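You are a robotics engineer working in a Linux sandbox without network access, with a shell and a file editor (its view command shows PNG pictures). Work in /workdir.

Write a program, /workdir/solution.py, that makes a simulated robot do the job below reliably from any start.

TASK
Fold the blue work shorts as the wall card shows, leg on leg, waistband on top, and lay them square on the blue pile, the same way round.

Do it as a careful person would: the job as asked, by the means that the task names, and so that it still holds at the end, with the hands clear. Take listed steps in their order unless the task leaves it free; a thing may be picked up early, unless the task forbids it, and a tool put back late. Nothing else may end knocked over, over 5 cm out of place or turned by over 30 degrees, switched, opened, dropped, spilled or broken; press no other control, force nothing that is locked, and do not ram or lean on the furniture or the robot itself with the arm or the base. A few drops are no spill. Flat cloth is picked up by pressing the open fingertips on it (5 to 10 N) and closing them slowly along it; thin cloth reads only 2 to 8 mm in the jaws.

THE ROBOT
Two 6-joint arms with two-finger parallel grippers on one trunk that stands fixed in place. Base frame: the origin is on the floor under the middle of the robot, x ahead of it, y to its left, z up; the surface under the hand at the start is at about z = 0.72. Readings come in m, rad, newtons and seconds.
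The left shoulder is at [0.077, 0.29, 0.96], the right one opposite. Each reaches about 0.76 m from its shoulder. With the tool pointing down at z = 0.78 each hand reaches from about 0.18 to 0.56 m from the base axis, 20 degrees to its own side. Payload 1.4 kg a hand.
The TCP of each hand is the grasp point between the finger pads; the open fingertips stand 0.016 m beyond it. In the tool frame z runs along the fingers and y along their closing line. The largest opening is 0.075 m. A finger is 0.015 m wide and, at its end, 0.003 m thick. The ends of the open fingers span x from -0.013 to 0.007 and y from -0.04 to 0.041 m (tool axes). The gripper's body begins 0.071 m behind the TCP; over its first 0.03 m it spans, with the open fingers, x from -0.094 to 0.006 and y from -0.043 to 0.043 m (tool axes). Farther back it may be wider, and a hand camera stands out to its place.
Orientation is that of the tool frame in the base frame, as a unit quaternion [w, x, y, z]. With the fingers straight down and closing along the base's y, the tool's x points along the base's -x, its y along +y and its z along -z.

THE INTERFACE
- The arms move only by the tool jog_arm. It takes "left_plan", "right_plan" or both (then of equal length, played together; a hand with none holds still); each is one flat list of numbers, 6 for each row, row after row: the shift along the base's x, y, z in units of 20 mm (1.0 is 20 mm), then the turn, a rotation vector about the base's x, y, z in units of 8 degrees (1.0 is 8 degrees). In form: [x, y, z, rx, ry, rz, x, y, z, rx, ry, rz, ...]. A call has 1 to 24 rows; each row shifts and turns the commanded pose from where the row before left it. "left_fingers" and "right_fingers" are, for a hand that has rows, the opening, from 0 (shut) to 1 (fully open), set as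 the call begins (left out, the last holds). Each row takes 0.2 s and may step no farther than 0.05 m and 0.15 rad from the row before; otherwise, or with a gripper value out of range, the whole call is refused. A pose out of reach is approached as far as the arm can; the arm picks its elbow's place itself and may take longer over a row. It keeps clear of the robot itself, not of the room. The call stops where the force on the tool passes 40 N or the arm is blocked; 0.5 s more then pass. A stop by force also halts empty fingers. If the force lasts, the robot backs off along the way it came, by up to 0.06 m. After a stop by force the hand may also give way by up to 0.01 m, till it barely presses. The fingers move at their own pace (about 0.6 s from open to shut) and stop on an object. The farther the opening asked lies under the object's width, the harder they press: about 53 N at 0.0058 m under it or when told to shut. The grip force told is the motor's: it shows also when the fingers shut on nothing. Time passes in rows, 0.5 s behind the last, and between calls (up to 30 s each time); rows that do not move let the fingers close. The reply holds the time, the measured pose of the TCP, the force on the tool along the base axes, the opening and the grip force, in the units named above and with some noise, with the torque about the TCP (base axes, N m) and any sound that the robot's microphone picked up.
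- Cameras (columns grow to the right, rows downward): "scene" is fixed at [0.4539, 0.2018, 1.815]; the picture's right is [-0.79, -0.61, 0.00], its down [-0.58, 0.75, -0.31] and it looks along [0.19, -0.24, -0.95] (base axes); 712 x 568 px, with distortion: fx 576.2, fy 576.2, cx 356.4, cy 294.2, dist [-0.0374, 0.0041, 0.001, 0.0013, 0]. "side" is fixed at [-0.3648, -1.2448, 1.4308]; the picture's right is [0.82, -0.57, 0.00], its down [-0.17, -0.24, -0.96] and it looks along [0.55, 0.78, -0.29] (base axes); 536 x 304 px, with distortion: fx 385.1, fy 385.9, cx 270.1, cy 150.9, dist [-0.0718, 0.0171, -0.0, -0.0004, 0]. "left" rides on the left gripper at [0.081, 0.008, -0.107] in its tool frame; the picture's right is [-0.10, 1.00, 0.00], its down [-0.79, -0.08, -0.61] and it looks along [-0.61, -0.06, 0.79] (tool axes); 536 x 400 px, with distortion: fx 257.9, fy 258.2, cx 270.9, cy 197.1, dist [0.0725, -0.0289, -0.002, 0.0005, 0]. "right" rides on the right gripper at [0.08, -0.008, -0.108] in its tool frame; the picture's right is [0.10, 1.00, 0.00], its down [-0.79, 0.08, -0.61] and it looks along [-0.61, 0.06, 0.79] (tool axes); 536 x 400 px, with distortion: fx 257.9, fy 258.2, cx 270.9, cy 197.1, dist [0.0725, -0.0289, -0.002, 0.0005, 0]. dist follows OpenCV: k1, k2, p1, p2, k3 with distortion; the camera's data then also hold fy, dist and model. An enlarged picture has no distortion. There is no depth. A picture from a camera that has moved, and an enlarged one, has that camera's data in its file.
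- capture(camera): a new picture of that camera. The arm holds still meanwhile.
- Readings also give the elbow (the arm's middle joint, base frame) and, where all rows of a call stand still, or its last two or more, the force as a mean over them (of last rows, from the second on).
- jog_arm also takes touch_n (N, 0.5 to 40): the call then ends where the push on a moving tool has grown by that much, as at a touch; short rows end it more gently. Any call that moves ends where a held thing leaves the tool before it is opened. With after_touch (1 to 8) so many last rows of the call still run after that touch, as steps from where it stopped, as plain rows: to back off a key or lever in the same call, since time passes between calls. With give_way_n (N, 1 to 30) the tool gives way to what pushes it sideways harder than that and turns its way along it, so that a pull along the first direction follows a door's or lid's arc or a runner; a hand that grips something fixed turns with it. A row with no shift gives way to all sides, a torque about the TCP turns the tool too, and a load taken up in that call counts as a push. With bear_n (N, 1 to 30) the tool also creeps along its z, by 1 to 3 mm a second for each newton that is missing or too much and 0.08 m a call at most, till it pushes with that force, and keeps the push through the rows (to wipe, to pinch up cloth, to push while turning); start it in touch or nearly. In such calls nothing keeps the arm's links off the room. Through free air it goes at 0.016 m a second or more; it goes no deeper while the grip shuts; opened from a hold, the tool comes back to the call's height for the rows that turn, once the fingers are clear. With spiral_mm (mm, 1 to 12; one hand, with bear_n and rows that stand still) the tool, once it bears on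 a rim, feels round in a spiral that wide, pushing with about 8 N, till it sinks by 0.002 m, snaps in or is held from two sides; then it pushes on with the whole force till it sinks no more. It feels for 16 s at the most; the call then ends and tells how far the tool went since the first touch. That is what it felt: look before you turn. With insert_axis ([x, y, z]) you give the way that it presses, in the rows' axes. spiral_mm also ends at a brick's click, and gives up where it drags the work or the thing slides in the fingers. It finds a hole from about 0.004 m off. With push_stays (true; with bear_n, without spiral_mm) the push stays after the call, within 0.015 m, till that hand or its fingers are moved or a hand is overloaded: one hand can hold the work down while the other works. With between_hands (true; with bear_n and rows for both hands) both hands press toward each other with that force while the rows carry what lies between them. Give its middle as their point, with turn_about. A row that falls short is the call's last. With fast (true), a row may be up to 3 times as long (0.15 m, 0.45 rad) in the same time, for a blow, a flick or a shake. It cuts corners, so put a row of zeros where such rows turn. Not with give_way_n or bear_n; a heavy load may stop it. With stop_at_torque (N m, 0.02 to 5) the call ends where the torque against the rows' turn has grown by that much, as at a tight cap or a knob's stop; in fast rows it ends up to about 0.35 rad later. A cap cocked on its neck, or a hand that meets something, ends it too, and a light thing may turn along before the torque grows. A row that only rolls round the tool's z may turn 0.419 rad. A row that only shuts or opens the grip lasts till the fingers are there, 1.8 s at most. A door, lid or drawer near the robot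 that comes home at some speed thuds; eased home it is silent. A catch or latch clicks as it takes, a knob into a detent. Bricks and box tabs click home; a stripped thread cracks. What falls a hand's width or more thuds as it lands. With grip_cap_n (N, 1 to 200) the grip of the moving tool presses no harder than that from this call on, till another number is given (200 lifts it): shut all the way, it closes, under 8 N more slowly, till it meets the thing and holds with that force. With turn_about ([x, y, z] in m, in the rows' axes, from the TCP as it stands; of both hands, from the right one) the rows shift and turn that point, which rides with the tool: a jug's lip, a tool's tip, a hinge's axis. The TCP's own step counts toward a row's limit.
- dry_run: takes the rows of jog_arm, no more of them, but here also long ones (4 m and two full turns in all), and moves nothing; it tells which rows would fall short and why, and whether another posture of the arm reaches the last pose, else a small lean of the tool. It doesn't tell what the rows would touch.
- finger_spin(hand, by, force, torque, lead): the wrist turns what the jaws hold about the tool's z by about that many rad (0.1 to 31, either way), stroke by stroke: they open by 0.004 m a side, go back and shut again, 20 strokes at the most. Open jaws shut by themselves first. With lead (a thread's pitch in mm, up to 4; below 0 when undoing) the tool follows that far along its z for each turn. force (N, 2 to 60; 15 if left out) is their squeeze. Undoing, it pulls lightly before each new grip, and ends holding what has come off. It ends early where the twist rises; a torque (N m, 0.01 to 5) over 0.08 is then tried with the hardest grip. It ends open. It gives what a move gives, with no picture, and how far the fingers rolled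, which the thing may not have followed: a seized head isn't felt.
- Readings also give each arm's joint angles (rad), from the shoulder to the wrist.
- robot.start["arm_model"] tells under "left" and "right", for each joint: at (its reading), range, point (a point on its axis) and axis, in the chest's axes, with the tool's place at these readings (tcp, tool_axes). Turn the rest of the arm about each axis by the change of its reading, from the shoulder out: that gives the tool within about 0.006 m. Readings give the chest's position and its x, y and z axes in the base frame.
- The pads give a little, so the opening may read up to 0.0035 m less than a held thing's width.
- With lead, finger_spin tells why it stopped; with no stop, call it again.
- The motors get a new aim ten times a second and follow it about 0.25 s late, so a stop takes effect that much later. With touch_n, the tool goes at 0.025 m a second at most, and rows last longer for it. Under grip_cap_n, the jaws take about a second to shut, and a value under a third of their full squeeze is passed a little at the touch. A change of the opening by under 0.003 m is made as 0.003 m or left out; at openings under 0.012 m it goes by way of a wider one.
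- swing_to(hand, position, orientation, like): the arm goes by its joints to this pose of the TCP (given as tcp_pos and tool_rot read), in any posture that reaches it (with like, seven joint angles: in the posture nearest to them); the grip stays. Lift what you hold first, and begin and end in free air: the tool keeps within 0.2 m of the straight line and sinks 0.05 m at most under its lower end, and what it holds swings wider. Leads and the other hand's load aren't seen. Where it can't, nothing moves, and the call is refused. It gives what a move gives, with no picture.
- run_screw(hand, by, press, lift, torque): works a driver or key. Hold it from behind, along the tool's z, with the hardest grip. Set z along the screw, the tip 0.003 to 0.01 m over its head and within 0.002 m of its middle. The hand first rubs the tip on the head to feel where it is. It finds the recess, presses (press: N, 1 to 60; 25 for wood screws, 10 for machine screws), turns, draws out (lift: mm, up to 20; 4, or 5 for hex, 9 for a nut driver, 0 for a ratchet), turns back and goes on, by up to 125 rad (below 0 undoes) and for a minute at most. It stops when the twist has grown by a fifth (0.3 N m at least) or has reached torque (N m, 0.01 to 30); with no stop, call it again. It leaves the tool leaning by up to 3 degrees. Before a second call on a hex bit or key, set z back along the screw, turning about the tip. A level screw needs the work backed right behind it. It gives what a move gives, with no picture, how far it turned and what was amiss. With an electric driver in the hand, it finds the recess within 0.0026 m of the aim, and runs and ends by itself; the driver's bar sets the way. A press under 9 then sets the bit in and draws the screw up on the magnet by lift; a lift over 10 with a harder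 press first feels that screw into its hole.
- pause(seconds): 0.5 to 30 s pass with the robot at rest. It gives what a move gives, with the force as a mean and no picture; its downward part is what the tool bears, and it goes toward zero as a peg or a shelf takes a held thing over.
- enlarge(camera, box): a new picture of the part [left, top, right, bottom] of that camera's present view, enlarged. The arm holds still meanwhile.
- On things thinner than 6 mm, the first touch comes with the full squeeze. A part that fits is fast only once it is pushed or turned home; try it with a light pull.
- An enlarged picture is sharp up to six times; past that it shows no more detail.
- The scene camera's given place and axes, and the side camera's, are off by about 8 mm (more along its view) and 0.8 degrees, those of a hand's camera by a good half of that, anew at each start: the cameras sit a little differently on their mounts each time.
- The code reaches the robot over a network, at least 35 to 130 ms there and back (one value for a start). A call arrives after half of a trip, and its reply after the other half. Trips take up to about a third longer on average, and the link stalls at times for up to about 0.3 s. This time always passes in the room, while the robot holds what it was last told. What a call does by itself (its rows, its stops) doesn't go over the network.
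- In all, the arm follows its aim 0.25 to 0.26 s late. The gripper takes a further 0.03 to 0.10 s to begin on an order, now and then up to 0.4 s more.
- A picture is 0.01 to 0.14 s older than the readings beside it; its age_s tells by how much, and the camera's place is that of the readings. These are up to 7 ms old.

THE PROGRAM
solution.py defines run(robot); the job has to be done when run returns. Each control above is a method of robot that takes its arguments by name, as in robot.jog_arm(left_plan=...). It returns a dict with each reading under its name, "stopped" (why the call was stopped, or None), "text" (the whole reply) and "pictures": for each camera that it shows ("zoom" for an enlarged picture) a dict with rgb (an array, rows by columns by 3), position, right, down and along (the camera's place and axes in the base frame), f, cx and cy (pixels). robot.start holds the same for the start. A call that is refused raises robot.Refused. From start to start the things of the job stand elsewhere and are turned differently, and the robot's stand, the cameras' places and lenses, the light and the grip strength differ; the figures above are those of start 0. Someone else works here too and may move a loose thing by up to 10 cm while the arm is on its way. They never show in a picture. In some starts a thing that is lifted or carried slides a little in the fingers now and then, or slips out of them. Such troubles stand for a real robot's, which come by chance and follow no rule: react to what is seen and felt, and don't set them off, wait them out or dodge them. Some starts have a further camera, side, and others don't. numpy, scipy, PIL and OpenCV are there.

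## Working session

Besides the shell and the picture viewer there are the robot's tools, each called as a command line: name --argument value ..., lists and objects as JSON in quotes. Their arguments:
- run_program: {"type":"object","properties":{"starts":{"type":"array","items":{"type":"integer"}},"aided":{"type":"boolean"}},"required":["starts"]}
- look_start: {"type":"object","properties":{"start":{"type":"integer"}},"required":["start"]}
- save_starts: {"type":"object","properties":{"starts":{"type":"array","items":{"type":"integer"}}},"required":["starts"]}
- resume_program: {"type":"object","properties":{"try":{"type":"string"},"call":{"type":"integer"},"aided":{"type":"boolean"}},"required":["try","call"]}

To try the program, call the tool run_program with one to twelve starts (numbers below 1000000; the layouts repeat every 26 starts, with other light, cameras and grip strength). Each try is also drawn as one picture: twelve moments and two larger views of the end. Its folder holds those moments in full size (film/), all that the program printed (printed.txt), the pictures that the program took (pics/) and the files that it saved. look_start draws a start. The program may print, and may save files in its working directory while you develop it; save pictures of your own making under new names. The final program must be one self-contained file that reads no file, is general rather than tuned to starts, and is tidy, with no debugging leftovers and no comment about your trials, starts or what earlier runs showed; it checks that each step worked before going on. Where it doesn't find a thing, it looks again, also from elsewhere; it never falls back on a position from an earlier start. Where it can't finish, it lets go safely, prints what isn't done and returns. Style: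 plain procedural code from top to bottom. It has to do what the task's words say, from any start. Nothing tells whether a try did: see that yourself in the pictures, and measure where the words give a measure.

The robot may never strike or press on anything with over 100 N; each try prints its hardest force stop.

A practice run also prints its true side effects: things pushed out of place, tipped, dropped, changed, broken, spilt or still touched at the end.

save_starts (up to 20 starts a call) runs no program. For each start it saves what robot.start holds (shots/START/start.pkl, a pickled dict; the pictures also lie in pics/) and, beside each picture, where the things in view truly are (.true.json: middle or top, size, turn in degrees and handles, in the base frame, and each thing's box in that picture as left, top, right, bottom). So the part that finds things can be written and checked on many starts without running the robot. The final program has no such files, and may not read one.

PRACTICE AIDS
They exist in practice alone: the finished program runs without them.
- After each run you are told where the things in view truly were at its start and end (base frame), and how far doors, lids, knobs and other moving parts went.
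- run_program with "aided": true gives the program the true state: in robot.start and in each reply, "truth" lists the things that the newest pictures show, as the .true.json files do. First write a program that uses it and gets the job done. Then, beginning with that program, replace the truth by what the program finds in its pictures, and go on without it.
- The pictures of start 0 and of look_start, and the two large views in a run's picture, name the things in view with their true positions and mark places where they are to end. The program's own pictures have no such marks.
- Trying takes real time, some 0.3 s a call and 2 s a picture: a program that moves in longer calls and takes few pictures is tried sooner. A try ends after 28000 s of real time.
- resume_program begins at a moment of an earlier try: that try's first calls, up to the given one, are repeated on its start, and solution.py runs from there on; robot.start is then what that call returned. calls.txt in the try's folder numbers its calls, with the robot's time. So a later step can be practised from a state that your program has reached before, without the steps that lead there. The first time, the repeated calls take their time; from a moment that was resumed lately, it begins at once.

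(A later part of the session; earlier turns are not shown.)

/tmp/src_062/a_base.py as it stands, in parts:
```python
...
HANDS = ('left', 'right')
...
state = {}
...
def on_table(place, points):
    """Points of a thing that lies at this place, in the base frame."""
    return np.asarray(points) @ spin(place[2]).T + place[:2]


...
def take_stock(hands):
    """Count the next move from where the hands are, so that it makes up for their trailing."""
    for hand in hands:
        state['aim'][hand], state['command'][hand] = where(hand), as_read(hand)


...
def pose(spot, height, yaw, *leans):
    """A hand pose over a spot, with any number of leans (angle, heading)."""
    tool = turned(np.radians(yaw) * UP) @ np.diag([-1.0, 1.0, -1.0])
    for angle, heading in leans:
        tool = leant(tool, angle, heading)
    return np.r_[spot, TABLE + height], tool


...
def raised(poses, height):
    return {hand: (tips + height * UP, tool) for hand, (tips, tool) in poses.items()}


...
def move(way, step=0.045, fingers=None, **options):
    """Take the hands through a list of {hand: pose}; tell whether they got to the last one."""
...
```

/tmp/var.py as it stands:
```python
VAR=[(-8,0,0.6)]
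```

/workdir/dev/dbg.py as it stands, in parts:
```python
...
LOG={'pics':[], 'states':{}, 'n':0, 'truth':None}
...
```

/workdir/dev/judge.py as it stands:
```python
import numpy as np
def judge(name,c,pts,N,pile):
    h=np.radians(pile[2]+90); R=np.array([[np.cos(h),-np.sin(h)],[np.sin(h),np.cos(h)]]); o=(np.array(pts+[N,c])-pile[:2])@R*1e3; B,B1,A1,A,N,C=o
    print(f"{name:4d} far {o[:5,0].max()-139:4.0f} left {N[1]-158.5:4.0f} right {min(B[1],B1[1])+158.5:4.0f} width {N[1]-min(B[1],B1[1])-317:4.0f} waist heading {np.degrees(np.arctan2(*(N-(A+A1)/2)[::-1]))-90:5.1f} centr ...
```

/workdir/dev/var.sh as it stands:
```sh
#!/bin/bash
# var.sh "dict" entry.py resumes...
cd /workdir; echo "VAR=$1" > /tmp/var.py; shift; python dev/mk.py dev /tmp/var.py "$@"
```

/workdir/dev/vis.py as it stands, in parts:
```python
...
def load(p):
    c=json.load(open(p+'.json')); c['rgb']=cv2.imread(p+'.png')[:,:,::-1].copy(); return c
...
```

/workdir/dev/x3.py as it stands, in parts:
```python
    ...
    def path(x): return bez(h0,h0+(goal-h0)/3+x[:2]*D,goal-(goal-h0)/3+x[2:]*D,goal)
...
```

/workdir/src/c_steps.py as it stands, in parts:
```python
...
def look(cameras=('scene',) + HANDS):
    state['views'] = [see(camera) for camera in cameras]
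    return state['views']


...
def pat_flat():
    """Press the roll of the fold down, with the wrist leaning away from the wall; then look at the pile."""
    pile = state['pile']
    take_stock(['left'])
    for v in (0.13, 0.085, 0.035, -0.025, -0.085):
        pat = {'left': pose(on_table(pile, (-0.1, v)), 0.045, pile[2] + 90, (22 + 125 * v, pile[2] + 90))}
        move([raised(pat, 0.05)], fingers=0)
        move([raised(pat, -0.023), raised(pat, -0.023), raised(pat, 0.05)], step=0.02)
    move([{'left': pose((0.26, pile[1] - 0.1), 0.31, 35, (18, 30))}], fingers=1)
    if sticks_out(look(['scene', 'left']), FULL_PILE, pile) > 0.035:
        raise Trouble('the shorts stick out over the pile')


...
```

View /workdir/out/a.png

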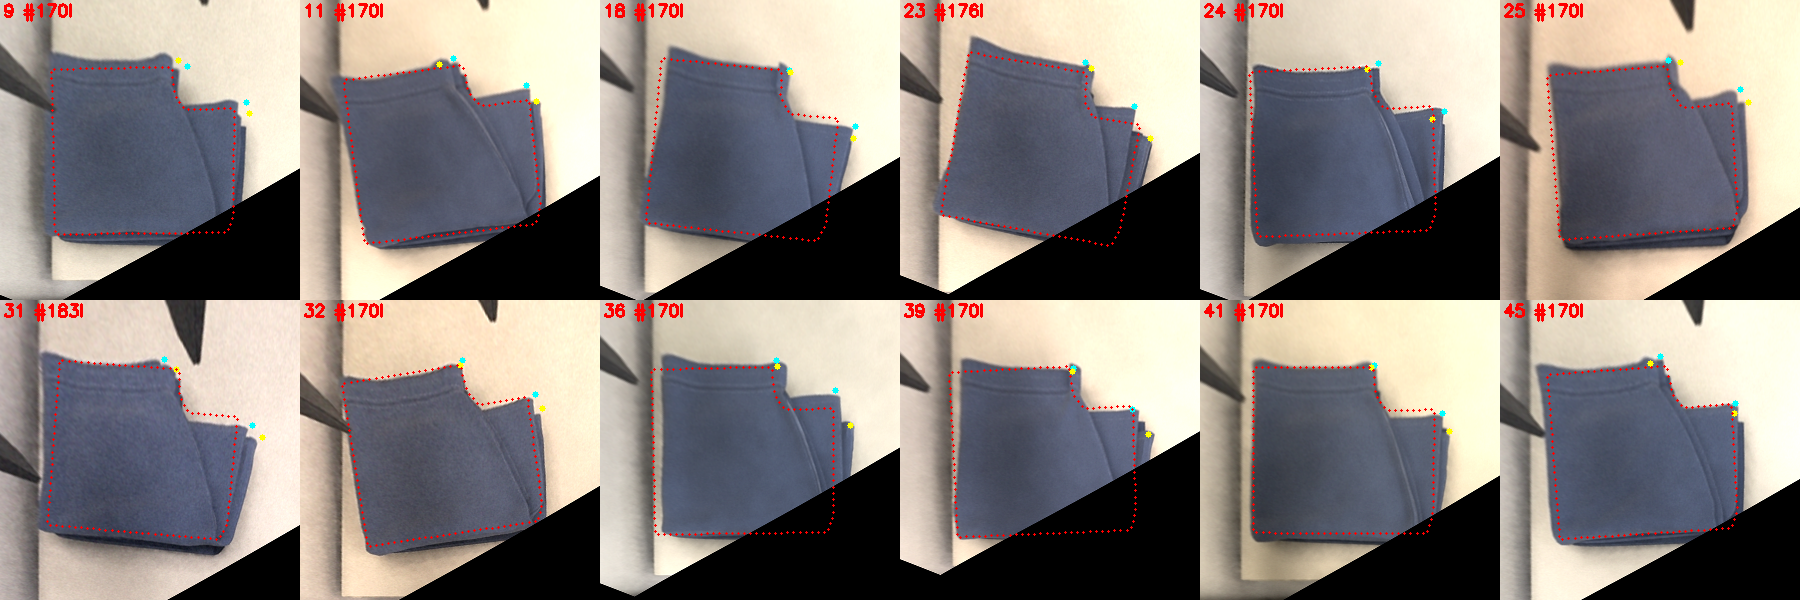

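```bash
cd /workdir && python - <<'EOF'
import cv2,numpy as np,glob,pickle
ims=[]
for s in (24,36,39,9):
    d=f'runs/063_start{s}'; fs=sorted(glob.glob(d+'/film/*')); 
    if s==24: print(fs)
    L=pickle.load(open(d+'/log.pkl','rb')); t=[t for t in L['pics'][-1]['truth'] if 'own_corners' in t][0]; print(s,t['corners'],t['top_z'])
    im=cv2.imdecode(L['pics'][-1]['pic']['rgb'],1)[:,:,::-1]; im=cv2.convertScaleAbs(im,alpha=210/np.percentile(im,95)); ims.append(cv2.resize(im[0:300,80:480],None,fx=2,fy=2,interpolation=cv2.INTER_CUBIC))
cv2.imwrite('out/a.png',np.vstack([np.hstack(ims[:2]),np.hstack(ims[2:])]))
EOF
grep pat_flat runs/063_start24/log.txt | cut -c1-170;  grep pat_flat runs/063_start36/log.txt | cut -c1-170
```

```text
['runs/063_start24/film/00_0s.png', 'runs/063_start24/film/01_20s.png', 'runs/063_start24/film/02_43s.png', 'runs/063_start24/film/03_61s.png', 'runs/063_start24/film/04_79s.png', 'runs/063_start24/film/05_95s.png', 'runs/063_start24/film/06_110s.png', 'runs/063_start24/film/07_127s.png', 'runs/063_start24/film/08_152s.png', 'runs/063_start24/film/09_167s.png', 'runs/063_start24/film/10_194s.png', 'runs/063_start24/film/11_219s.png']
24 [[0.267, 0.284, 0.765], [0.436, 0.272, 0.766], [0.499, 0.576, 0.765], [0.221, 0.567, 0.761]] 0.789
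36 [[0.216, 0.39, 0.757], [0.439, 0.392, 0.748], [0.48, 0.674, 0.766], [0.208, 0.674, 0.77]] 0.788
39 [[0.395, 0.34, 0.759], [0.464, 0.622, 0.768], [0.186, 0.63, 0.759], [0.186, 0.347, 0.756]] 0.785
9 [[0.254, 0.485, 0.768], [0.461, 0.453, 0.763], [0.528, 0.744, 0.766], [0.256, 0.744, 0.762]] 0.778
#158 pat_flat     t=200.8 l p=[0.261 0.547 0.818] e=[-1.  1.  3.] r=[ 0. -0. -0.] z=[-0.04  0.62 -0.78] F=[-3.5, -0.8, -0.2] w=0.0
#159 pat_flat     t=203.3 l p=[0.261 0.545 0.813] e=[-1. -1. -2.] r=[1. 1. 0.] z=[-0.05  0.63 -0.78] F=[-1.8, -1.5, -2.0] w=0.0
#160 pat_flat     t=204.1 l p=[0.264 0.506 0.816] e=[-1.  5.  1.] r=[ 1. -0.  0.] z=[-0.04  0.55 -0.83] F=[1.3, 1.1, -1.8] w=0.0
#161 pat_flat     t=206.5 l p=[0.267 0.501 0.815] e=[ 2. -0. -0.] r=[ 1.  0. -0.] z=[-0.04  0.55 -0.84] F=[0.4, -0.9, -2.7] w=0.0
#162 pat_flat     t=207.5 l p=[0.271 0.455 0.817] e=[3. 3. 2.] r=[1. 0. 0.] z=[-0.04  0.46 -0.89] F=[1.4, -0.3, -3.2] w=0.0
#163 pat_flat     t=209.9 l p=[0.269 0.45  0.817] e=[ 1. -1.  2.] r=[ 1.  1. -0.] z=[-0.04  0.46 -0.89] F=[-1.2, -0.3, -2.1] w=0.0
#164 pat_flat     t=210.9 l p=[0.276 0.392 0.816] e=[4. 1. 1.] r=[ 1.  0. -0.] z=[-0.02  0.34 -0.94] F=[-0.6, 0.1, -0.6] w=0.0
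#165 pat_flat     t=213.3 l p=[0.273 0.392 0.813] e=[ 1.  1. -2.] r=[ 1.  1. -0.] z=[-0.03  0.34 -0.94] F=[0.5, 0.1, -1.7] w=0.0
#166 pat_flat     t=214.3 l p=[0.279 0.336 0.817] e=[2. 4. 2.] r=[ 1. -0. -0.] z=[-0.01  0.21 -0.98] F=[1.8, 1.2, -1.3] w=0.0
#167 pat_flat     t=216.7 l p=[0.278 0.333 0.814] e=[ 2.  2. -1.] r=[ 1.  0. -0.] z=[-0.02  0.21 -0.98] F=[-0.1, 0.1, -1.7] w=0.0
#168 pat_flat     t=219.1 l p=[0.264 0.324 1.029] e=[ 4.  2. -1.] r=[ 1. -0.  0.] z=[ 0.27  0.17 -0.95] F=[0.3, 1.0, -1.5] w=0.0744
#170 TRUTH pat_flat [[0.419, 0.292, 0.753], [0.432, 0.272, 0.766], [0.508, 0.378, 0.758], [0.499, 0.395, 0.77]] top 0.789 centre [0.347 0.44 ] open 0.32
#158 pat_flat     t=210.1 l p=[0.246 0.656 0.819] e=[-1.  1.  4.] r=[ 0.  0. -0.] z=[-0.03  0.62 -0.78] F=[0.6, 1.2, 0.3] w=0.0
#159 pat_flat     t=212.7 l p=[0.246 0.656 0.817] e=[-1.  1.  2.] r=[ 0.  1. -0.] z=[-0.03  0.62 -0.78] F=[-1.7, -1.1, -1.9] w=0.0
#160 pat_flat     t=213.7 l p=[0.249 0.614 0.818] e=[0. 4. 3.] r=[ 0.  0. -0.] z=[-0.02  0.55 -0.84] F=[1.0, 1.4, -0.6] w=0.0
#161 pat_flat     t=216.1 l p=[0.249 0.61  0.816] e=[0. 1. 1.] r=[ 0.  1. -0.] z=[-0.03  0.54 -0.84] F=[1.2, -0.4, -0.6] w=0.0
#162 pat_flat     t=217.2 l p=[0.251 0.564 0.819] e=[0. 4. 4.] r=[ 1.  0. -0.] z=[-0.02  0.45 -0.89] F=[0.6, 2.2, -0.8] w=0.0
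#163 pat_flat     t=219.6 l p=[0.249 0.561 0.818] e=[-2.  1.  3.] r=[ 1.  1. -0.] z=[-0.03  0.45 -0.89] F=[-0.3, -2.4, -1.9] w=0.0
#164 pat_flat     t=220.6 l p=[0.253 0.504 0.819] e=[0. 4. 4.] r=[ 0.  0. -1.] z=[-0.01  0.33 -0.94] F=[-0.6, 0.9, -0.2] w=0.0
#165 pat_flat     t=223.1 l p=[0.252 0.5   0.817] e=[-1.  0.  2.] r=[ 0.  0. -1.] z=[-0.02  0.32 -0.95] F=[-0.4, -0.1, -2.2] w=0.0
#166 pat_flat     t=224.1 l p=[0.257 0.445 0.819] e=[1. 5. 4.] r=[ 1.  0. -1.] z=[-0.01  0.21 -0.98] F=[1.5, 2.1, -0.2] w=0.0
#167 pat_flat     t=226.5 l p=[0.255 0.441 0.817] e=[-1.  1.  2.] r=[ 0.  1. -1.] z=[-0.02  0.2  -0.98] F=[-2.1, -0.8, -0.8] w=0.0
#168 pat_flat     t=229.0 l p=[0.261 0.43  1.034] e=[1. 1. 4.] r=[ 1. -0.  0.] z=[ 0.27  0.16 -0.95] F=[0.9, 1.3, 1.8] w=0.075
#170 TRUTH pat_flat [[0.391, 0.369, 0.755], [0.446, 0.393, 0.748], [0.495, 0.486, 0.756], [0.485, 0.486, 0.769]] top 0.788 centre [0.339 0.543] open 0.32
```

View /workdir/out/a.png

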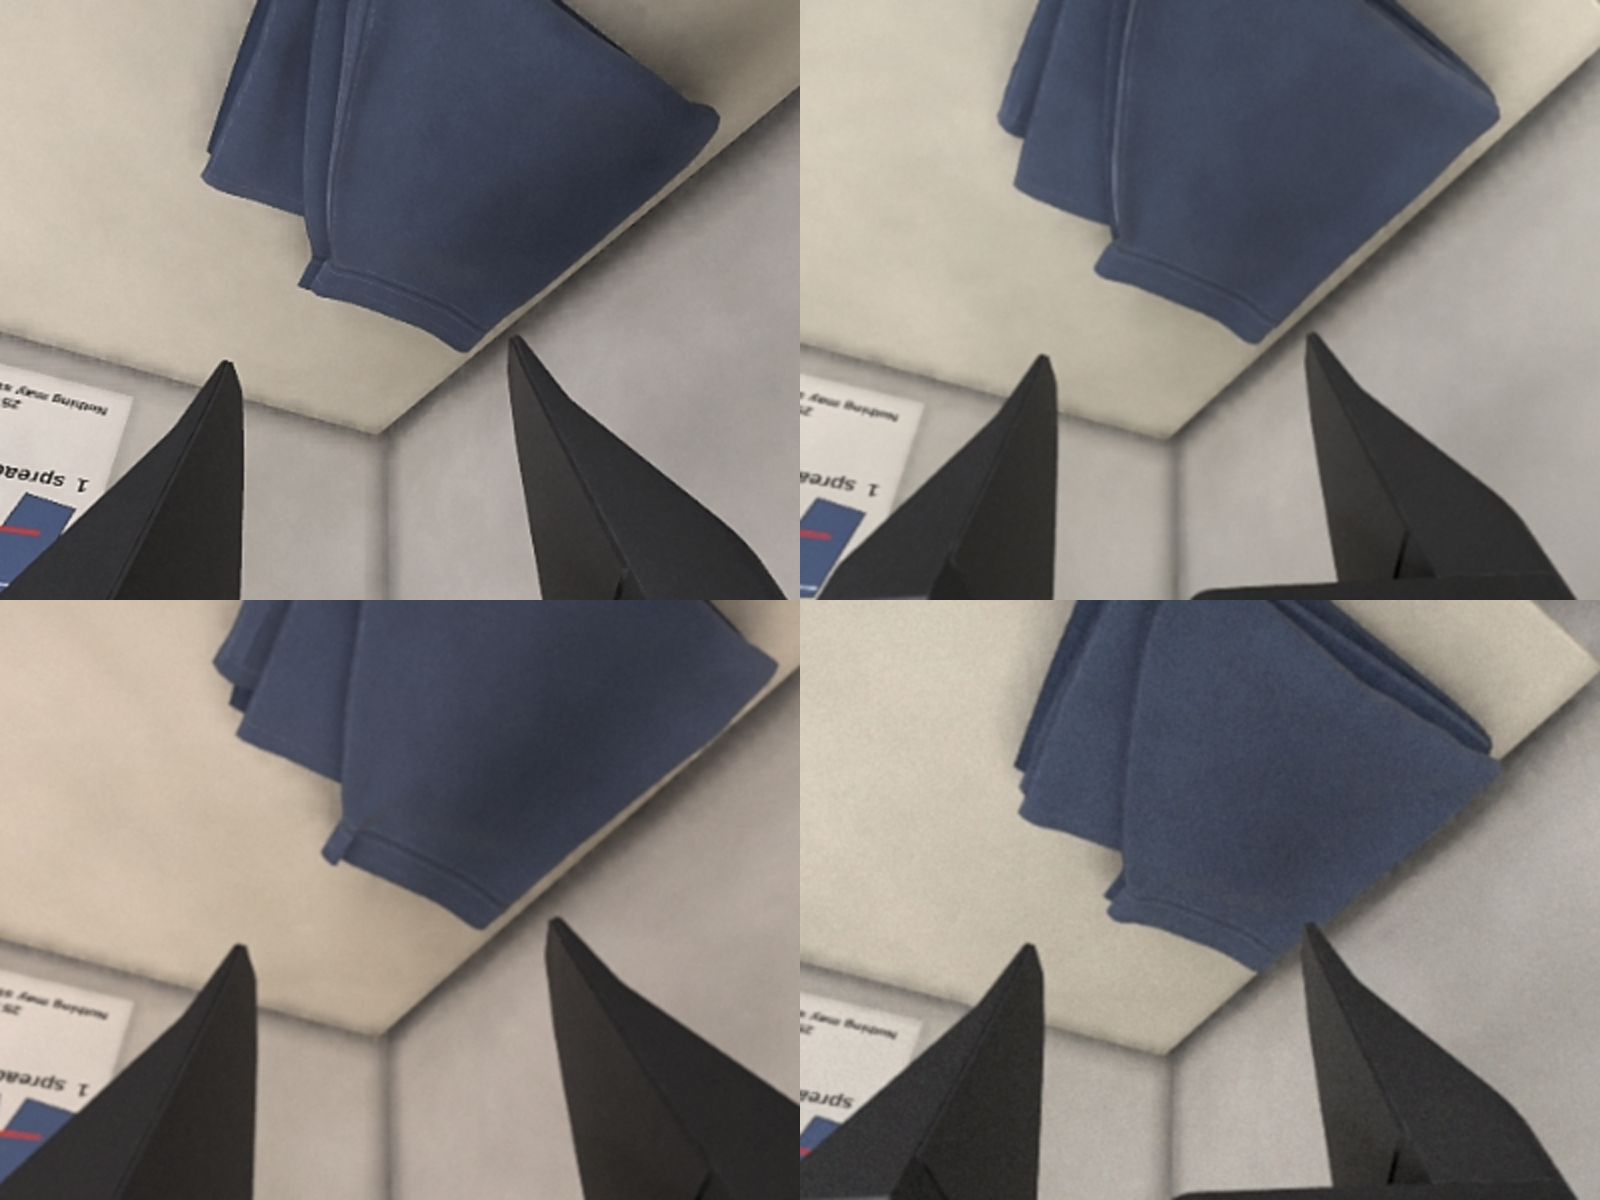

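```bash
cd /workdir && cat > dev/p4.py <<'EOF'

def entry():
    pile=state['pile']; take_stock(HANDS)
    def top(tag):
        look(['scene']); t=LOG['truth']; print(tag,t and t['top_z'],end=' | ')
    top('begin')
    for u,v in VAR:
        pat = {'left': pose(on_table(pile, (u, v)), 0.045, pile[2] + 90, (22 + 125 * v, pile[2] + 90))}
        move([raised(pat, 0.05)], fingers=0)
        move([raised(pat, -0.023), raised(pat, -0.023), raised(pat, 0.05)], step=0.02)
        top((u,v))
    print()
EOF
bash dev/var.sh "[(-0.105,-0.115),(-0.12,-0.09),(-0.08,-0.1),(-0.075,-0.06),(-0.115,-0.055),(-0.115,0.0),(-0.075,0),(-0.115,0.06),(-0.075,0.06),(-0.12,0.11),(-0.07,0.12),(0.12,0.13),(0.12,0.05),(0.11,-0.02)]" dev/p4.py 063_start24:170 063_start36:170 062_start11:170
```

```text
(no output)
```

resume_program --try "063_start24" --call 170 --aided true

```text
start 24: the program ran to its end; ended at 271 s after 43 calls; force stops 0; side effects: none; picture: runs/064_start24/film.png
truly, at the start (base frame, m): blue work shorts middle [0.453, -0.144, 0.723], its own corners (two of the hem, then the upper outer ends) [[0.209, 0.168, 0.726], [0.222, -0.466, 0.726], [0.698, -0.337, 0.727], [0.69, 0.055, 0.731]], the middle of its top edge [0.695, -0.139, 0.722], 100% lying open; folded blue work shorts middle [0.376, 0.421, 0.744], turned -86.0 degrees; folded blue work shorts middle [0.357, 0.419, 0.728], turned -89.0 degrees
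truly, at the end (base frame, m): blue work shorts middle [0.349, 0.441, 0.761], its own corners (two of the hem, then the upper outer ends) [[0.421, 0.291, 0.753], [0.433, 0.272, 0.766], [0.511, 0.378, 0.758], [0.501, 0.394, 0.769]], the middle of its top edge [0.499, 0.573, 0.754], 32% lying open; folded blue work shorts middle [0.376, 0.421, 0.744], turned -86.0 degrees; folded blue work shorts middle [0.357, 0.419, 0.728], turned -89.0 degrees
truly, parts that move: door lever turns from 0 (shut) to 40 (open) degrees: -0 at the start, -0 to -0 on the way, -0 at the end
begin 0.789 | (-0.105, -0.115) 0.781 | (-0.12, -0.09) 0.781 | (-0.08, -0.1) 0.78 | (-0.075, -0.06) 0.78 | (-0.115, -0.055) 0.78 | (-0.115, 0.0) 0.78 | (-0.075, 0) 0.78 | (-0.115, 0.06) 0.78 | (-0.075, 0.06) 0.78 | (-0.12, 0.11) 0.78 | (-0.07, 0.12) 0.78 | (0.12, 0.13) 0.78 | (0.12, 0.05) 0.78 | (0.11, -0.02) 0.78 |
```

resume_program --try "063_start36" --call 170 --aided true

```text
start 36: the program ran to its end; ended at 281 s after 43 calls; force stops 0; side effects: none; picture: runs/065_start36/film.png
truly, at the start (base frame, m): blue work shorts middle [0.441, -0.037, 0.723], its own corners (two of the hem, then the upper outer ends) [[0.216, 0.289, 0.726], [0.191, -0.345, 0.726], [0.675, -0.245, 0.727], [0.689, 0.148, 0.731]], the middle of its top edge [0.683, -0.046, 0.722], 100% lying open
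truly, at the end (base frame, m): blue work shorts middle [0.329, 0.547, 0.761], its own corners (two of the hem, then the upper outer ends) [[0.378, 0.37, 0.757], [0.433, 0.391, 0.755], [0.482, 0.483, 0.757], [0.473, 0.492, 0.771]], the middle of its top edge [0.481, 0.68, 0.756], 32% lying open; folded blue work shorts middle [0.345, 0.532, 0.744], turned -88.0 degrees; folded blue work shorts middle [0.325, 0.53, 0.728], turned -90.0 degrees
truly, parts that move: door lever turns from 0 (shut) to 40 (open) degrees: -0 at the start, -0 to -0 on the way, -0 at the end
begin 0.788 | (-0.105, -0.115) 0.784 | (-0.12, -0.09) 0.782 | (-0.08, -0.1) 0.782 | (-0.075, -0.06) 0.782 | (-0.115, -0.055) 0.782 | (-0.115, 0.0) 0.781 | (-0.075, 0) 0.781 | (-0.115, 0.06) 0.782 | (-0.075, 0.06) 0.782 | (-0.12, 0.11) 0.782 | (-0.07, 0.12) 0.784 | (0.12, 0.13) 0.785 | (0.12, 0.05) 0.785 | (0.11, -0.02) 0.784 |
```

```bash
cd /workdir && sed -i 's/for v in (0.13, 0.085, 0.035, -0.025, -0.085):/for v in (0.13, 0.085, 0.035, -0.02, -0.075, -0.115):/' src/c_steps.py && grep -n "for v in (0.13" src/c_steps.py && python dev/mk.py final && cp solution.py /tmp/final_2.py && cp -r src /tmp/src_066 && wc solution.py && grep -nE "open\(|pickle|truth|LOG|say\(" solution.py; python -m pyflakes solution.py 2>&1 | head; python - <<'EOF'
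print([(s,s%26) for s in (231,217,219,208,213,227,238,248,256,263,274,293)])
EOF
```

```text
451:    for v in (0.13, 0.085, 0.035, -0.02, -0.075, -0.115):
  913  5639 44156 solution.py
python3.13: No module named pyflakes
[(231, 23), (217, 9), (219, 11), (208, 0), (213, 5), (227, 19), (238, 4), (248, 14), (256, 22), (263, 3), (274, 14), (293, 7)]
```

run_program --starts '[231,217,219,208,213,227,238,249,256,263,274,293]'

```text
start 231: the program ran to its end; ended at 233 s after 172 calls; force stops 0; side effects: none; picture: runs/066_start231/film.png
truly, at the start (base frame, m): blue work shorts middle [0.418, 0.023, 0.723], its own corners (two of the hem, then the upper outer ends) [[0.174, 0.335, 0.726], [0.187, -0.299, 0.726], [0.664, -0.17, 0.726], [0.655, 0.223, 0.731]], the middle of its top edge [0.66, 0.028, 0.722], 100% lying open; folded blue work shorts middle [0.365, 0.561, 0.744], turned -99.0 degrees; folded blue work shorts middle [0.349, 0.571, 0.728], turned -102.0 degrees
truly, at the end (base frame, m): blue work shorts middle [0.352, 0.582, 0.761], its own corners (two of the hem, then the upper outer ends) [[0.37, 0.398, 0.764], [0.419, 0.416, 0.758], [0.491, 0.493, 0.757], [0.484, 0.494, 0.768]], the middle of its top edge [0.526, 0.679, 0.764], 32% lying open; folded blue work shorts middle [0.365, 0.561, 0.744], turned -99.0 degrees; folded blue work shorts middle [0.349, 0.571, 0.728], turned -102.0 degrees
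truly, parts that move: door lever turns from 0 (shut) to 40 (open) degrees: -0 at the start, -0 to -0 on the way, -0 at the end
The shorts lie folded on the pile.

start 217: the program ran to its end; ended at 219 s after 172 calls; force stops 0; side effects: none; picture: runs/066_start217/film.png
truly, at the start (base frame, m): blue work shorts middle [0.496, 0.024, 0.723], its own corners (two of the hem, then the upper outer ends) [[0.252, 0.336, 0.726], [0.264, -0.298, 0.726], [0.741, -0.17, 0.727], [0.733, 0.223, 0.731]], the middle of its top edge [0.738, 0.028, 0.722], 100% lying open; folded blue work shorts middle [0.388, 0.592, 0.744], turned -88.0 degrees; folded blue work shorts middle [0.369, 0.589, 0.728], turned -91.0 degrees
truly, at the end (base frame, m): blue work shorts middle [0.378, 0.62, 0.761], its own corners (two of the hem, then the upper outer ends) [[0.44, 0.44, 0.761], [0.461, 0.453, 0.759], [0.533, 0.576, 0.754], [0.532, 0.568, 0.763]], the middle of its top edge [0.519, 0.761, 0.769], 32% lying open; folded blue work shorts middle [0.388, 0.592, 0.744], turned -88.0 degrees; folded blue work shorts middle [0.369, 0.589, 0.728], turned -91.0 degrees; door lever middle [-0.011, 0.816, 1.021], turned to -0.0 degrees (shut 0.0, open 40.0)
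truly, parts that move: door lever turns from 0 (shut) to 40 (open) degrees: -0 at the start, -0 to -0 on the way, -0 at the end
The shorts lie folded on the pile.

start 219: the program ran to its end; ended at 228 s after 172 calls; force stops 0; side effects: none; picture: runs/066_start219/film.png
truly, at the start (base frame, m): blue work shorts middle [0.421, 0.045, 0.723], its own corners (two of the hem, then the upper outer ends) [[0.183, 0.362, 0.726], [0.183, -0.272, 0.726], [0.662, -0.154, 0.727], [0.662, 0.239, 0.731]], the middle of its top edge [0.663, 0.045, 0.722], 100% lying open; folded blue work shorts middle [0.394, 0.563, 0.744], turned -82.0 degrees
truly, at the end (base frame, m): blue work shorts middle [0.365, 0.568, 0.761], its own corners (two of the hem, then the upper outer ends) [[0.44, 0.408, 0.75], [0.466, 0.409, 0.756], [0.527, 0.518, 0.758], [0.516, 0.532, 0.77]], the middle of its top edge [0.507, 0.711, 0.76], 31% lying open; folded blue work shorts middle [0.394, 0.563, 0.744], turned -82.0 degrees; folded blue work shorts middle [0.376, 0.564, 0.728], turned -84.0 degrees
truly, parts that move: door lever turns from 0 (shut) to 40 (open) degrees: -0 at the start, -0 to -0 on the way, -0 at the end
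The shorts lie folded on the pile.

start 208: the program ran to its end; ended at 230 s after 176 calls; force stops 0; side effects: none; picture: runs/066_start208/film.png
truly, at the start (base frame, m): blue work shorts middle [0.415, -0.03, 0.723], its own corners (two of the hem, then the upper outer ends) [[0.185, 0.293, 0.727], [0.17, -0.341, 0.727], [0.652, -0.234, 0.727], [0.661, 0.159, 0.731]], the middle of its top edge [0.657, -0.036, 0.722], 100% lying open
truly, at the end (base frame, m): blue work shorts middle [0.391, 0.562, 0.761], its own corners (two of the hem, then the upper outer ends) [[0.449, 0.398, 0.753], [0.493, 0.394, 0.758], [0.542, 0.503, 0.758], [0.548, 0.529, 0.77]], the middle of its top edge [0.528, 0.699, 0.754], 31% lying open; folded blue work shorts middle [0.408, 0.53, 0.744], turned -83.0 degrees; folded blue work shorts middle [0.39, 0.53, 0.728], turned -86.0 degrees
truly, parts that move: door lever turns from 0 (shut) to 40 (open) degrees: -0 at the start, -0 to -0 on the way, -0 at the end
The shorts lie folded on the pile.

start 213: the program ran to its end; ended at 213 s after 169 calls; force stops 0; side effects: none; picture: runs/066_start213/film.png
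truly, at the start (base frame, m): blue work shorts middle [0.548, 0.026, 0.723], its own corners (two of the hem, then the upper outer ends) [[0.315, 0.346, 0.727], [0.306, -0.288, 0.727], [0.787, -0.176, 0.727], [0.792, 0.217, 0.731]], the middle of its top edge [0.79, 0.022, 0.722], 100% lying open; folded blue work shorts middle [0.485, 0.569, 0.744], turned -93.0 degrees
truly, at the end (base frame, m): blue work shorts middle [0.513, 0.405, 0.742], its own corners (two of the hem, then the upper outer ends) [[0.428, 0.271, 0.721], [0.426, 0.226, 0.724], [0.624, 0.279, 0.724], [0.607, 0.279, 0.736]], the middle of its top edge [0.714, 0.441, 0.734], 31% lying open
truly, parts that move: door lever turns from 0 (shut) to 40 (open) degrees: -0 at the start, -0 to -0 on the way, -0 at the end
Not done: laying square on the pile; the second fold has not left the shorts in shape.

start 227: the program ran to its end; ended at 215 s after 172 calls; force stops 0; side effects: none; picture: runs/066_start227/film.png
truly, at the start (base frame, m): blue work shorts middle [0.434, 0.077, 0.723], its own corners (two of the hem, then the upper outer ends) [[0.202, 0.398, 0.726], [0.191, -0.236, 0.726], [0.672, -0.126, 0.727], [0.679, 0.267, 0.731]], the middle of its top edge [0.676, 0.073, 0.722], 100% lying open
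truly, at the end (base frame, m): blue work shorts middle [0.389, 0.617, 0.761], its own corners (two of the hem, then the upper outer ends) [[0.454, 0.436, 0.759], [0.488, 0.454, 0.756], [0.541, 0.565, 0.756], [0.538, 0.58, 0.772]], the middle of its top edge [0.531, 0.758, 0.763], 31% lying open; folded blue work shorts middle [0.406, 0.598, 0.744], turned -85.0 degrees; folded blue work shorts middle [0.387, 0.597, 0.728], turned -87.0 degrees
truly, parts that move: door lever turns from 0 (shut) to 40 (open) degrees: -0 at the start, -0 to -0 on the way, -0 at the end
The shorts lie folded on the pile.

start 238: the program ran to its end; ended at 230 s after 172 calls; force stops 0; side effects: none; picture: runs/066_start238/film.png
truly, at the start (base frame, m): blue work shorts middle [0.503, 0.071, 0.723], its own corners (two of the hem, then the upper outer ends) [[0.268, 0.39, 0.727], [0.262, -0.244, 0.726], [0.743, -0.13, 0.727], [0.746, 0.263, 0.731]], the middle of its top edge [0.745, 0.069, 0.722], 100% lying open
truly, at the end (base frame, m): blue work shorts middle [0.457, 0.641, 0.761], its own corners (two of the hem, then the upper outer ends) [[0.52, 0.462, 0.758], [0.557, 0.484, 0.752], [0.61, 0.586, 0.757], [0.61, 0.601, 0.77]], the middle of its top edge [0.598, 0.782, 0.759], 31% lying open; folded blue work shorts middle [0.471, 0.628, 0.744], turned -86.0 degrees; folded blue work shorts middle [0.452, 0.627, 0.728], turned -89.0 degrees; door lever middle [-0.011, 0.866, 1.021], turned to -0.0 degrees (shut 0.0, open 40.0)
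truly, parts that move: door lever turns from 0 (shut) to 40 (open) degrees: -0 at the start, -0 to -0 on the way, -0 at the end
The shorts lie folded on the pile.

start 249: the program ran to its end; ended at 217 s after 172 calls; force stops 0; side effects: none; picture: runs/066_start249/film.png
truly, at the start (base frame, m): blue work shorts middle [0.507, -0.14, 0.723], its own corners (two of the hem, then the upper outer ends) [[0.258, 0.168, 0.726], [0.28, -0.465, 0.726], [0.755, -0.33, 0.727], [0.741, 0.062, 0.731]], the middle of its top edge [0.749, -0.132, 0.722], 100% lying open; folded blue work shorts middle [0.392, 0.414, 0.744], turned -89.0 degrees; folded blue work shorts middle [0.372, 0.411, 0.728], turned -92.0 degrees
truly, at the end (base frame, m): blue work shorts middle [0.377, 0.445, 0.761], its own corners (two of the hem, then the upper outer ends) [[0.427, 0.265, 0.763], [0.466, 0.28, 0.759], [0.529, 0.386, 0.756], [0.531, 0.394, 0.768]], the middle of its top edge [0.526, 0.58, 0.76], 32% lying open; folded blue work shorts middle [0.392, 0.414, 0.744], turned -89.0 degrees; folded blue work shorts middle [0.372, 0.411, 0.728], turned -92.0 degrees; door lever middle [-0.011, 0.666, 1.021], turned to -0.0 degrees (shut 0.0, open 40.0)
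truly, parts that move: door lever turns from 0 (shut) to 40 (open) degrees: -0 at the start, -0 to -0 on the way, -0 at the end
The shorts lie folded on the pile.

start 256: the program ran to its end; ended at 226 s after 172 calls; force stops 0; side effects: none; picture: runs/066_start256/film.png
truly, at the start (base frame, m): blue work shorts middle [0.421, -0.055, 0.723], its own corners (two of the hem, then the upper outer ends) [[0.183, 0.262, 0.726], [0.183, -0.372, 0.726], [0.662, -0.254, 0.727], [0.662, 0.139, 0.731]], the middle of its top edge [0.663, -0.055, 0.722], 100% lying open
truly, at the end (base frame, m): blue work shorts middle [0.374, 0.495, 0.761], its own corners (two of the hem, then the upper outer ends) [[0.453, 0.327, 0.754], [0.472, 0.328, 0.763], [0.537, 0.461, 0.756], [0.535, 0.474, 0.769]], the middle of its top edge [0.497, 0.652, 0.758], 31% lying open; folded blue work shorts middle [0.394, 0.471, 0.744], turned -81.0 degrees; folded blue work shorts middle [0.376, 0.472, 0.728], turned -84.0 degrees
truly, parts that move: door lever turns from 0 (shut) to 40 (open) degrees: -0 at the start, -0 to -0 on the way, -0 at the end
The shorts lie folded on the pile.

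start 263: the program ran to its end; ended at 213 s after 172 calls; force stops 0; side effects: none; picture: runs/066_start263/film.png
truly, at the start (base frame, m): blue work shorts middle [0.477, 0.014, 0.723], its own corners (two of the hem, then the upper outer ends) [[0.225, 0.32, 0.726], [0.254, -0.314, 0.726], [0.727, -0.173, 0.727], [0.709, 0.219, 0.731]], the middle of its top edge [0.719, 0.025, 0.722], 100% lying open; folded blue work shorts middle [0.489, 0.534, 0.744], turned -99.0 degrees; folded blue work shorts middle [0.473, 0.544, 0.728], turned -102.0 degrees
truly, at the end (base frame, m): blue work shorts middle [0.481, 0.57, 0.761], its own corners (two of the hem, then the upper outer ends) [[0.524, 0.394, 0.754], [0.538, 0.39, 0.76], [0.626, 0.485, 0.757], [0.623, 0.496, 0.768]], the middle of its top edge [0.647, 0.679, 0.76], 31% lying open; folded blue work shorts middle [0.489, 0.534, 0.744], turned -99.0 degrees; folded blue work shorts middle [0.473, 0.544, 0.728], turned -102.0 degrees
truly, parts that move: door lever turns from 0 (shut) to 40 (open) degrees: -0 at the start, -0 to -0 on the way, -0 at the end
The shorts lie folded on the pile.

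start 274: the program ran to its end; ended at 223 s after 172 calls; force stops 0; side effects: none; picture: runs/066_start274/film.png
truly, at the start (base frame, m): blue work shorts middle [0.455, -0.021, 0.723], its own corners (two of the hem, then the upper outer ends) [[0.215, 0.294, 0.726], [0.22, -0.34, 0.726], [0.698, -0.217, 0.727], [0.694, 0.175, 0.731]], the middle of its top edge [0.697, -0.019, 0.722], 100% lying open; folded blue work shorts middle [0.362, 0.5, 0.744], turned -90.0 degrees; folded blue work shorts middle [0.342, 0.498, 0.728], turned -93.0 degrees
truly, at the end (base frame, m): blue work shorts middle [0.354, 0.528, 0.761], its own corners (two of the hem, then the upper outer ends) [[0.4, 0.347, 0.753], [0.431, 0.35, 0.754], [0.511, 0.471, 0.755], [0.496, 0.47, 0.77]], the middle of its top edge [0.508, 0.658, 0.766], 32% lying open; folded blue work shorts middle [0.362, 0.5, 0.744], turned -90.0 degrees; folded blue work shorts middle [0.342, 0.498, 0.728], turned -93.0 degrees
truly, parts that move: door lever turns from 0 (shut) to 40 (open) degrees: -0 at the start, -0 to -0 on the way, -0 at the end
The shorts lie folded on the pile.

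start 293: the program ran to its end; ended at 224 s after 172 calls; force stops 0; side effects: none; picture: runs/066_start293/film.png
truly, at the start (base frame, m): blue work shorts middle [0.461, 0.01, 0.723], its own corners (two of the hem, then the upper outer ends) [[0.231, 0.332, 0.726], [0.216, -0.302, 0.726], [0.698, -0.194, 0.727], [0.706, 0.199, 0.731]], the middle of its top edge [0.703, 0.004, 0.722], 100% lying open; folded blue work shorts middle [0.422, 0.562, 0.744], turned -96.0 degrees; folded blue work shorts middle [0.403, 0.57, 0.728], turned -99.0 degrees
truly, at the end (base frame, m): blue work shorts middle [0.41, 0.589, 0.761], its own corners (two of the hem, then the upper outer ends) [[0.449, 0.417, 0.754], [0.461, 0.4, 0.752], [0.554, 0.503, 0.756], [0.552, 0.517, 0.772]], the middle of its top edge [0.576, 0.698, 0.76], 32% lying open; folded blue work shorts middle [0.422, 0.562, 0.744], turned -96.0 degrees; folded blue work shorts middle [0.403, 0.57, 0.728], turned -99.0 degrees; door lever middle [-0.011, 0.816, 1.021], turned to -0.0 degrees (shut 0.0, open 40.0)
truly, parts that move: door lever turns from 0 (shut) to 40 (open) degrees: -0 at the start, -0 to -0 on the way, -0 at the end
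The shorts lie folded on the pile.
```

```bash
cd /workdir; cat > /tmp/j66.py <<'EOF'
import sys; sys.path.insert(0,'/workdir/dev')
from judge import judge
judge(231,[0.352,0.582],[[0.37,0.398],[0.419,0.416],[0.491,0.493],[0.484,0.494]],[0.526,0.679],(0.365,0.561,-99))
judge(217,[0.378,0.62],[[0.44,0.44],[0.461,0.453],[0.533,0.576],[0.532,0.568]],[0.519,0.761],(0.388,0.592,-88))
judge(219,[0.365,0.568],[[0.44,0.408],[0.466,0.409],[0.527,0.518],[0.516,0.532]],[0.507,0.711],(0.394,0.563,-82))
judge(208,[0.391,0.562],[[0.449,0.398],[0.493,0.394],[0.542,0.503],[0.548,0.529]],[0.528,0.699],(0.408,0.53,-83))
judge(227,[0.389,0.617],[[0.454,0.436],[0.488,0.454],[0.541,0.565],[0.538,0.58]],[0.531,0.758],(0.406,0.598,-85))
judge(238,[0.457,0.641],[[0.52,0.462],[0.557,0.484],[0.61,0.586],[0.61,0.601]],[0.598,0.782],(0.471,0.628,-86))
judge(249,[0.377,0.445],[[0.427,0.265],[0.466,0.28],[0.529,0.386],[0.531,0.394]],[0.526,0.58],(0.392,0.414,-89))
judge(256,[0.374,0.495],[[0.453,0.327],[0.472,0.328],[0.537,0.461],[0.535,0.474]],[0.497,0.652],(0.394,0.471,-81))
judge(263,[0.481,0.57],[[0.524,0.394],[0.538,0.39],[0.626,0.485],[0.623,0.496]],[0.647,0.679],(0.489,0.534,-99))
judge(274,[0.354,0.528],[[0.4,0.347],[0.431,0.35],[0.511,0.471],[0.496,0.47]],[0.508,0.658],(0.362,0.5,-90))
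judge(293,[0.41,0.589],[[0.449,0.417],[0.461,0.4],[0.554,0.503],[0.552,0.517]],[0.576,0.698],(0.422,0.562,-96))
EOF
python /tmp/j66.py; ls runs/066_start213 runs/066_start213/pics | tail -50; tail -50 runs/066_start213/calls.txt | cut -c1-150
```

```text
 231 far    2 left  -17 right   -2 width  -15 waist heading  -2.7 centre [-16.  19.] B-B' [-46. -25.] A-A' [-7. -0.]
 217 far    5 left    6 right    5 width    1 waist heading   2.1 centre [-9. 28.] B-B' [-21. -12.] A-A' [-1. -8.]
 219 far   -7 left  -28 right   -4 width  -24 waist heading  -3.5 centre [-28.   9.] B-B' [-26.   3.] A-A' [-9. 15.]
 208 far    1 left   -5 right   13 width  -19 waist heading  -1.7 centre [-13.  34.] B-B' [-43.   9.] A-A' [ 9. 25.]
 227 far   -1 left  -10 right   -7 width   -3 waist heading  -2.4 centre [-15.  20.] B-B' [-35. -15.] A-A' [-2. 15.]
 238 far   -2 left  -14 right  -11 width   -3 waist heading  -0.4 centre [-13.  14.] B-B' [-38. -19.] A-A' [ 1. 15.]
 249 far   -0 left    5 right    9 width   -4 waist heading   0.2 centre [-14.  31.] B-B' [-39. -14.] A-A' [2. 8.]
 256 far    1 left    4 right    5 width   -1 waist heading   2.9 centre [-16.  27.] B-B' [-19.   2.] A-A' [ 0. 13.]
 263 far    4 left    9 right   24 width  -15 waist heading   2.2 centre [-14.  34.] B-B' [-14.   2.] A-A' [-5. 10.]
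 274 far   10 left   -0 right    5 width   -6 waist heading  -1.4 centre [-8. 28.] B-B' [-31.  -3.] A-A' [-15.  -1.]
 293 far   -0 left   -7 right    1 width   -9 waist heading  -1.0 centre [-15.  26.] B-B' [-14.  16.] A-A' [-3. 14.]
117_left.json
117_left.png
118_right.json
118_right.png
124_scene.json
124_scene.png
125_left.json
125_left.png
126_right.json
126_right.png
128_scene.json
128_scene.png
129_left.json
129_left.png
130_right.json
130_right.png
152_scene.json
152_scene.png
153_left.json
153_left.png
154_right.json
154_right.png
156_scene.json
156_scene.png
157_left.json
157_left.png
158_right.json
158_right.png
160_left.json
160_left.png
164_scene.json
164_scene.png
165_left.json
165_left.png
166_right.json
166_right.png
176_scene.json
176_scene.png
177_left.json
177_left.png
178_right.json
178_right.png
180_scene.json
180_scene.png
181_right.json
181_right.png
183_scene.json
183_scene.png
184_right.json
184_right.png
120 147.7 s jog_arm
121 148.8 s jog_arm
122 149.8 s jog_arm
123 150.8 s jog_arm
124 151.9 s jog_arm
125 152.8 s jog_arm
126 154.0 s jog_arm
127 155.0 s jog_arm
128 156.0 s jog_arm
129 157.0 s jog_arm
130 158.0 s jog_arm
131 159.1 s jog_arm
132 160.1 s jog_arm
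133 160.9 s jog_arm
134 162.2 s jog_arm
135 165.9 s jog_arm
136 165.9 s capture
137 166.1 s capture
138 166.1 s capture
139 168.9 s jog_arm
140 168.9 s capture
141 169.0 s capture
142 169.1 s capture
143 171.2 s jog_arm
144 171.3 s capture
145 176.6 s jog_arm
146 180.8 s jog_arm
147 180.9 s capture
148 181.0 s capture
149 181.1 s capture
150 183.1 s jog_arm
151 185.1 s jog_arm
152 187.4 s jog_arm
153 188.7 s jog_arm
154 191.9 s jog_arm
155 196.7 s jog_arm
156 197.7 s jog_arm
157 201.3 s jog_arm
158 201.3 s capture
159 201.4 s capture
160 201.5 s capture
161 204.9 s jog_arm
162 205.0 s capture
163 205.1 s capture
164 206.8 s jog_arm
165 206.8 s capture
166 207.0 s capture
167 207.8 s jog_arm
168 208.8 s jog_arm
169 213.4 s jog_arm
```

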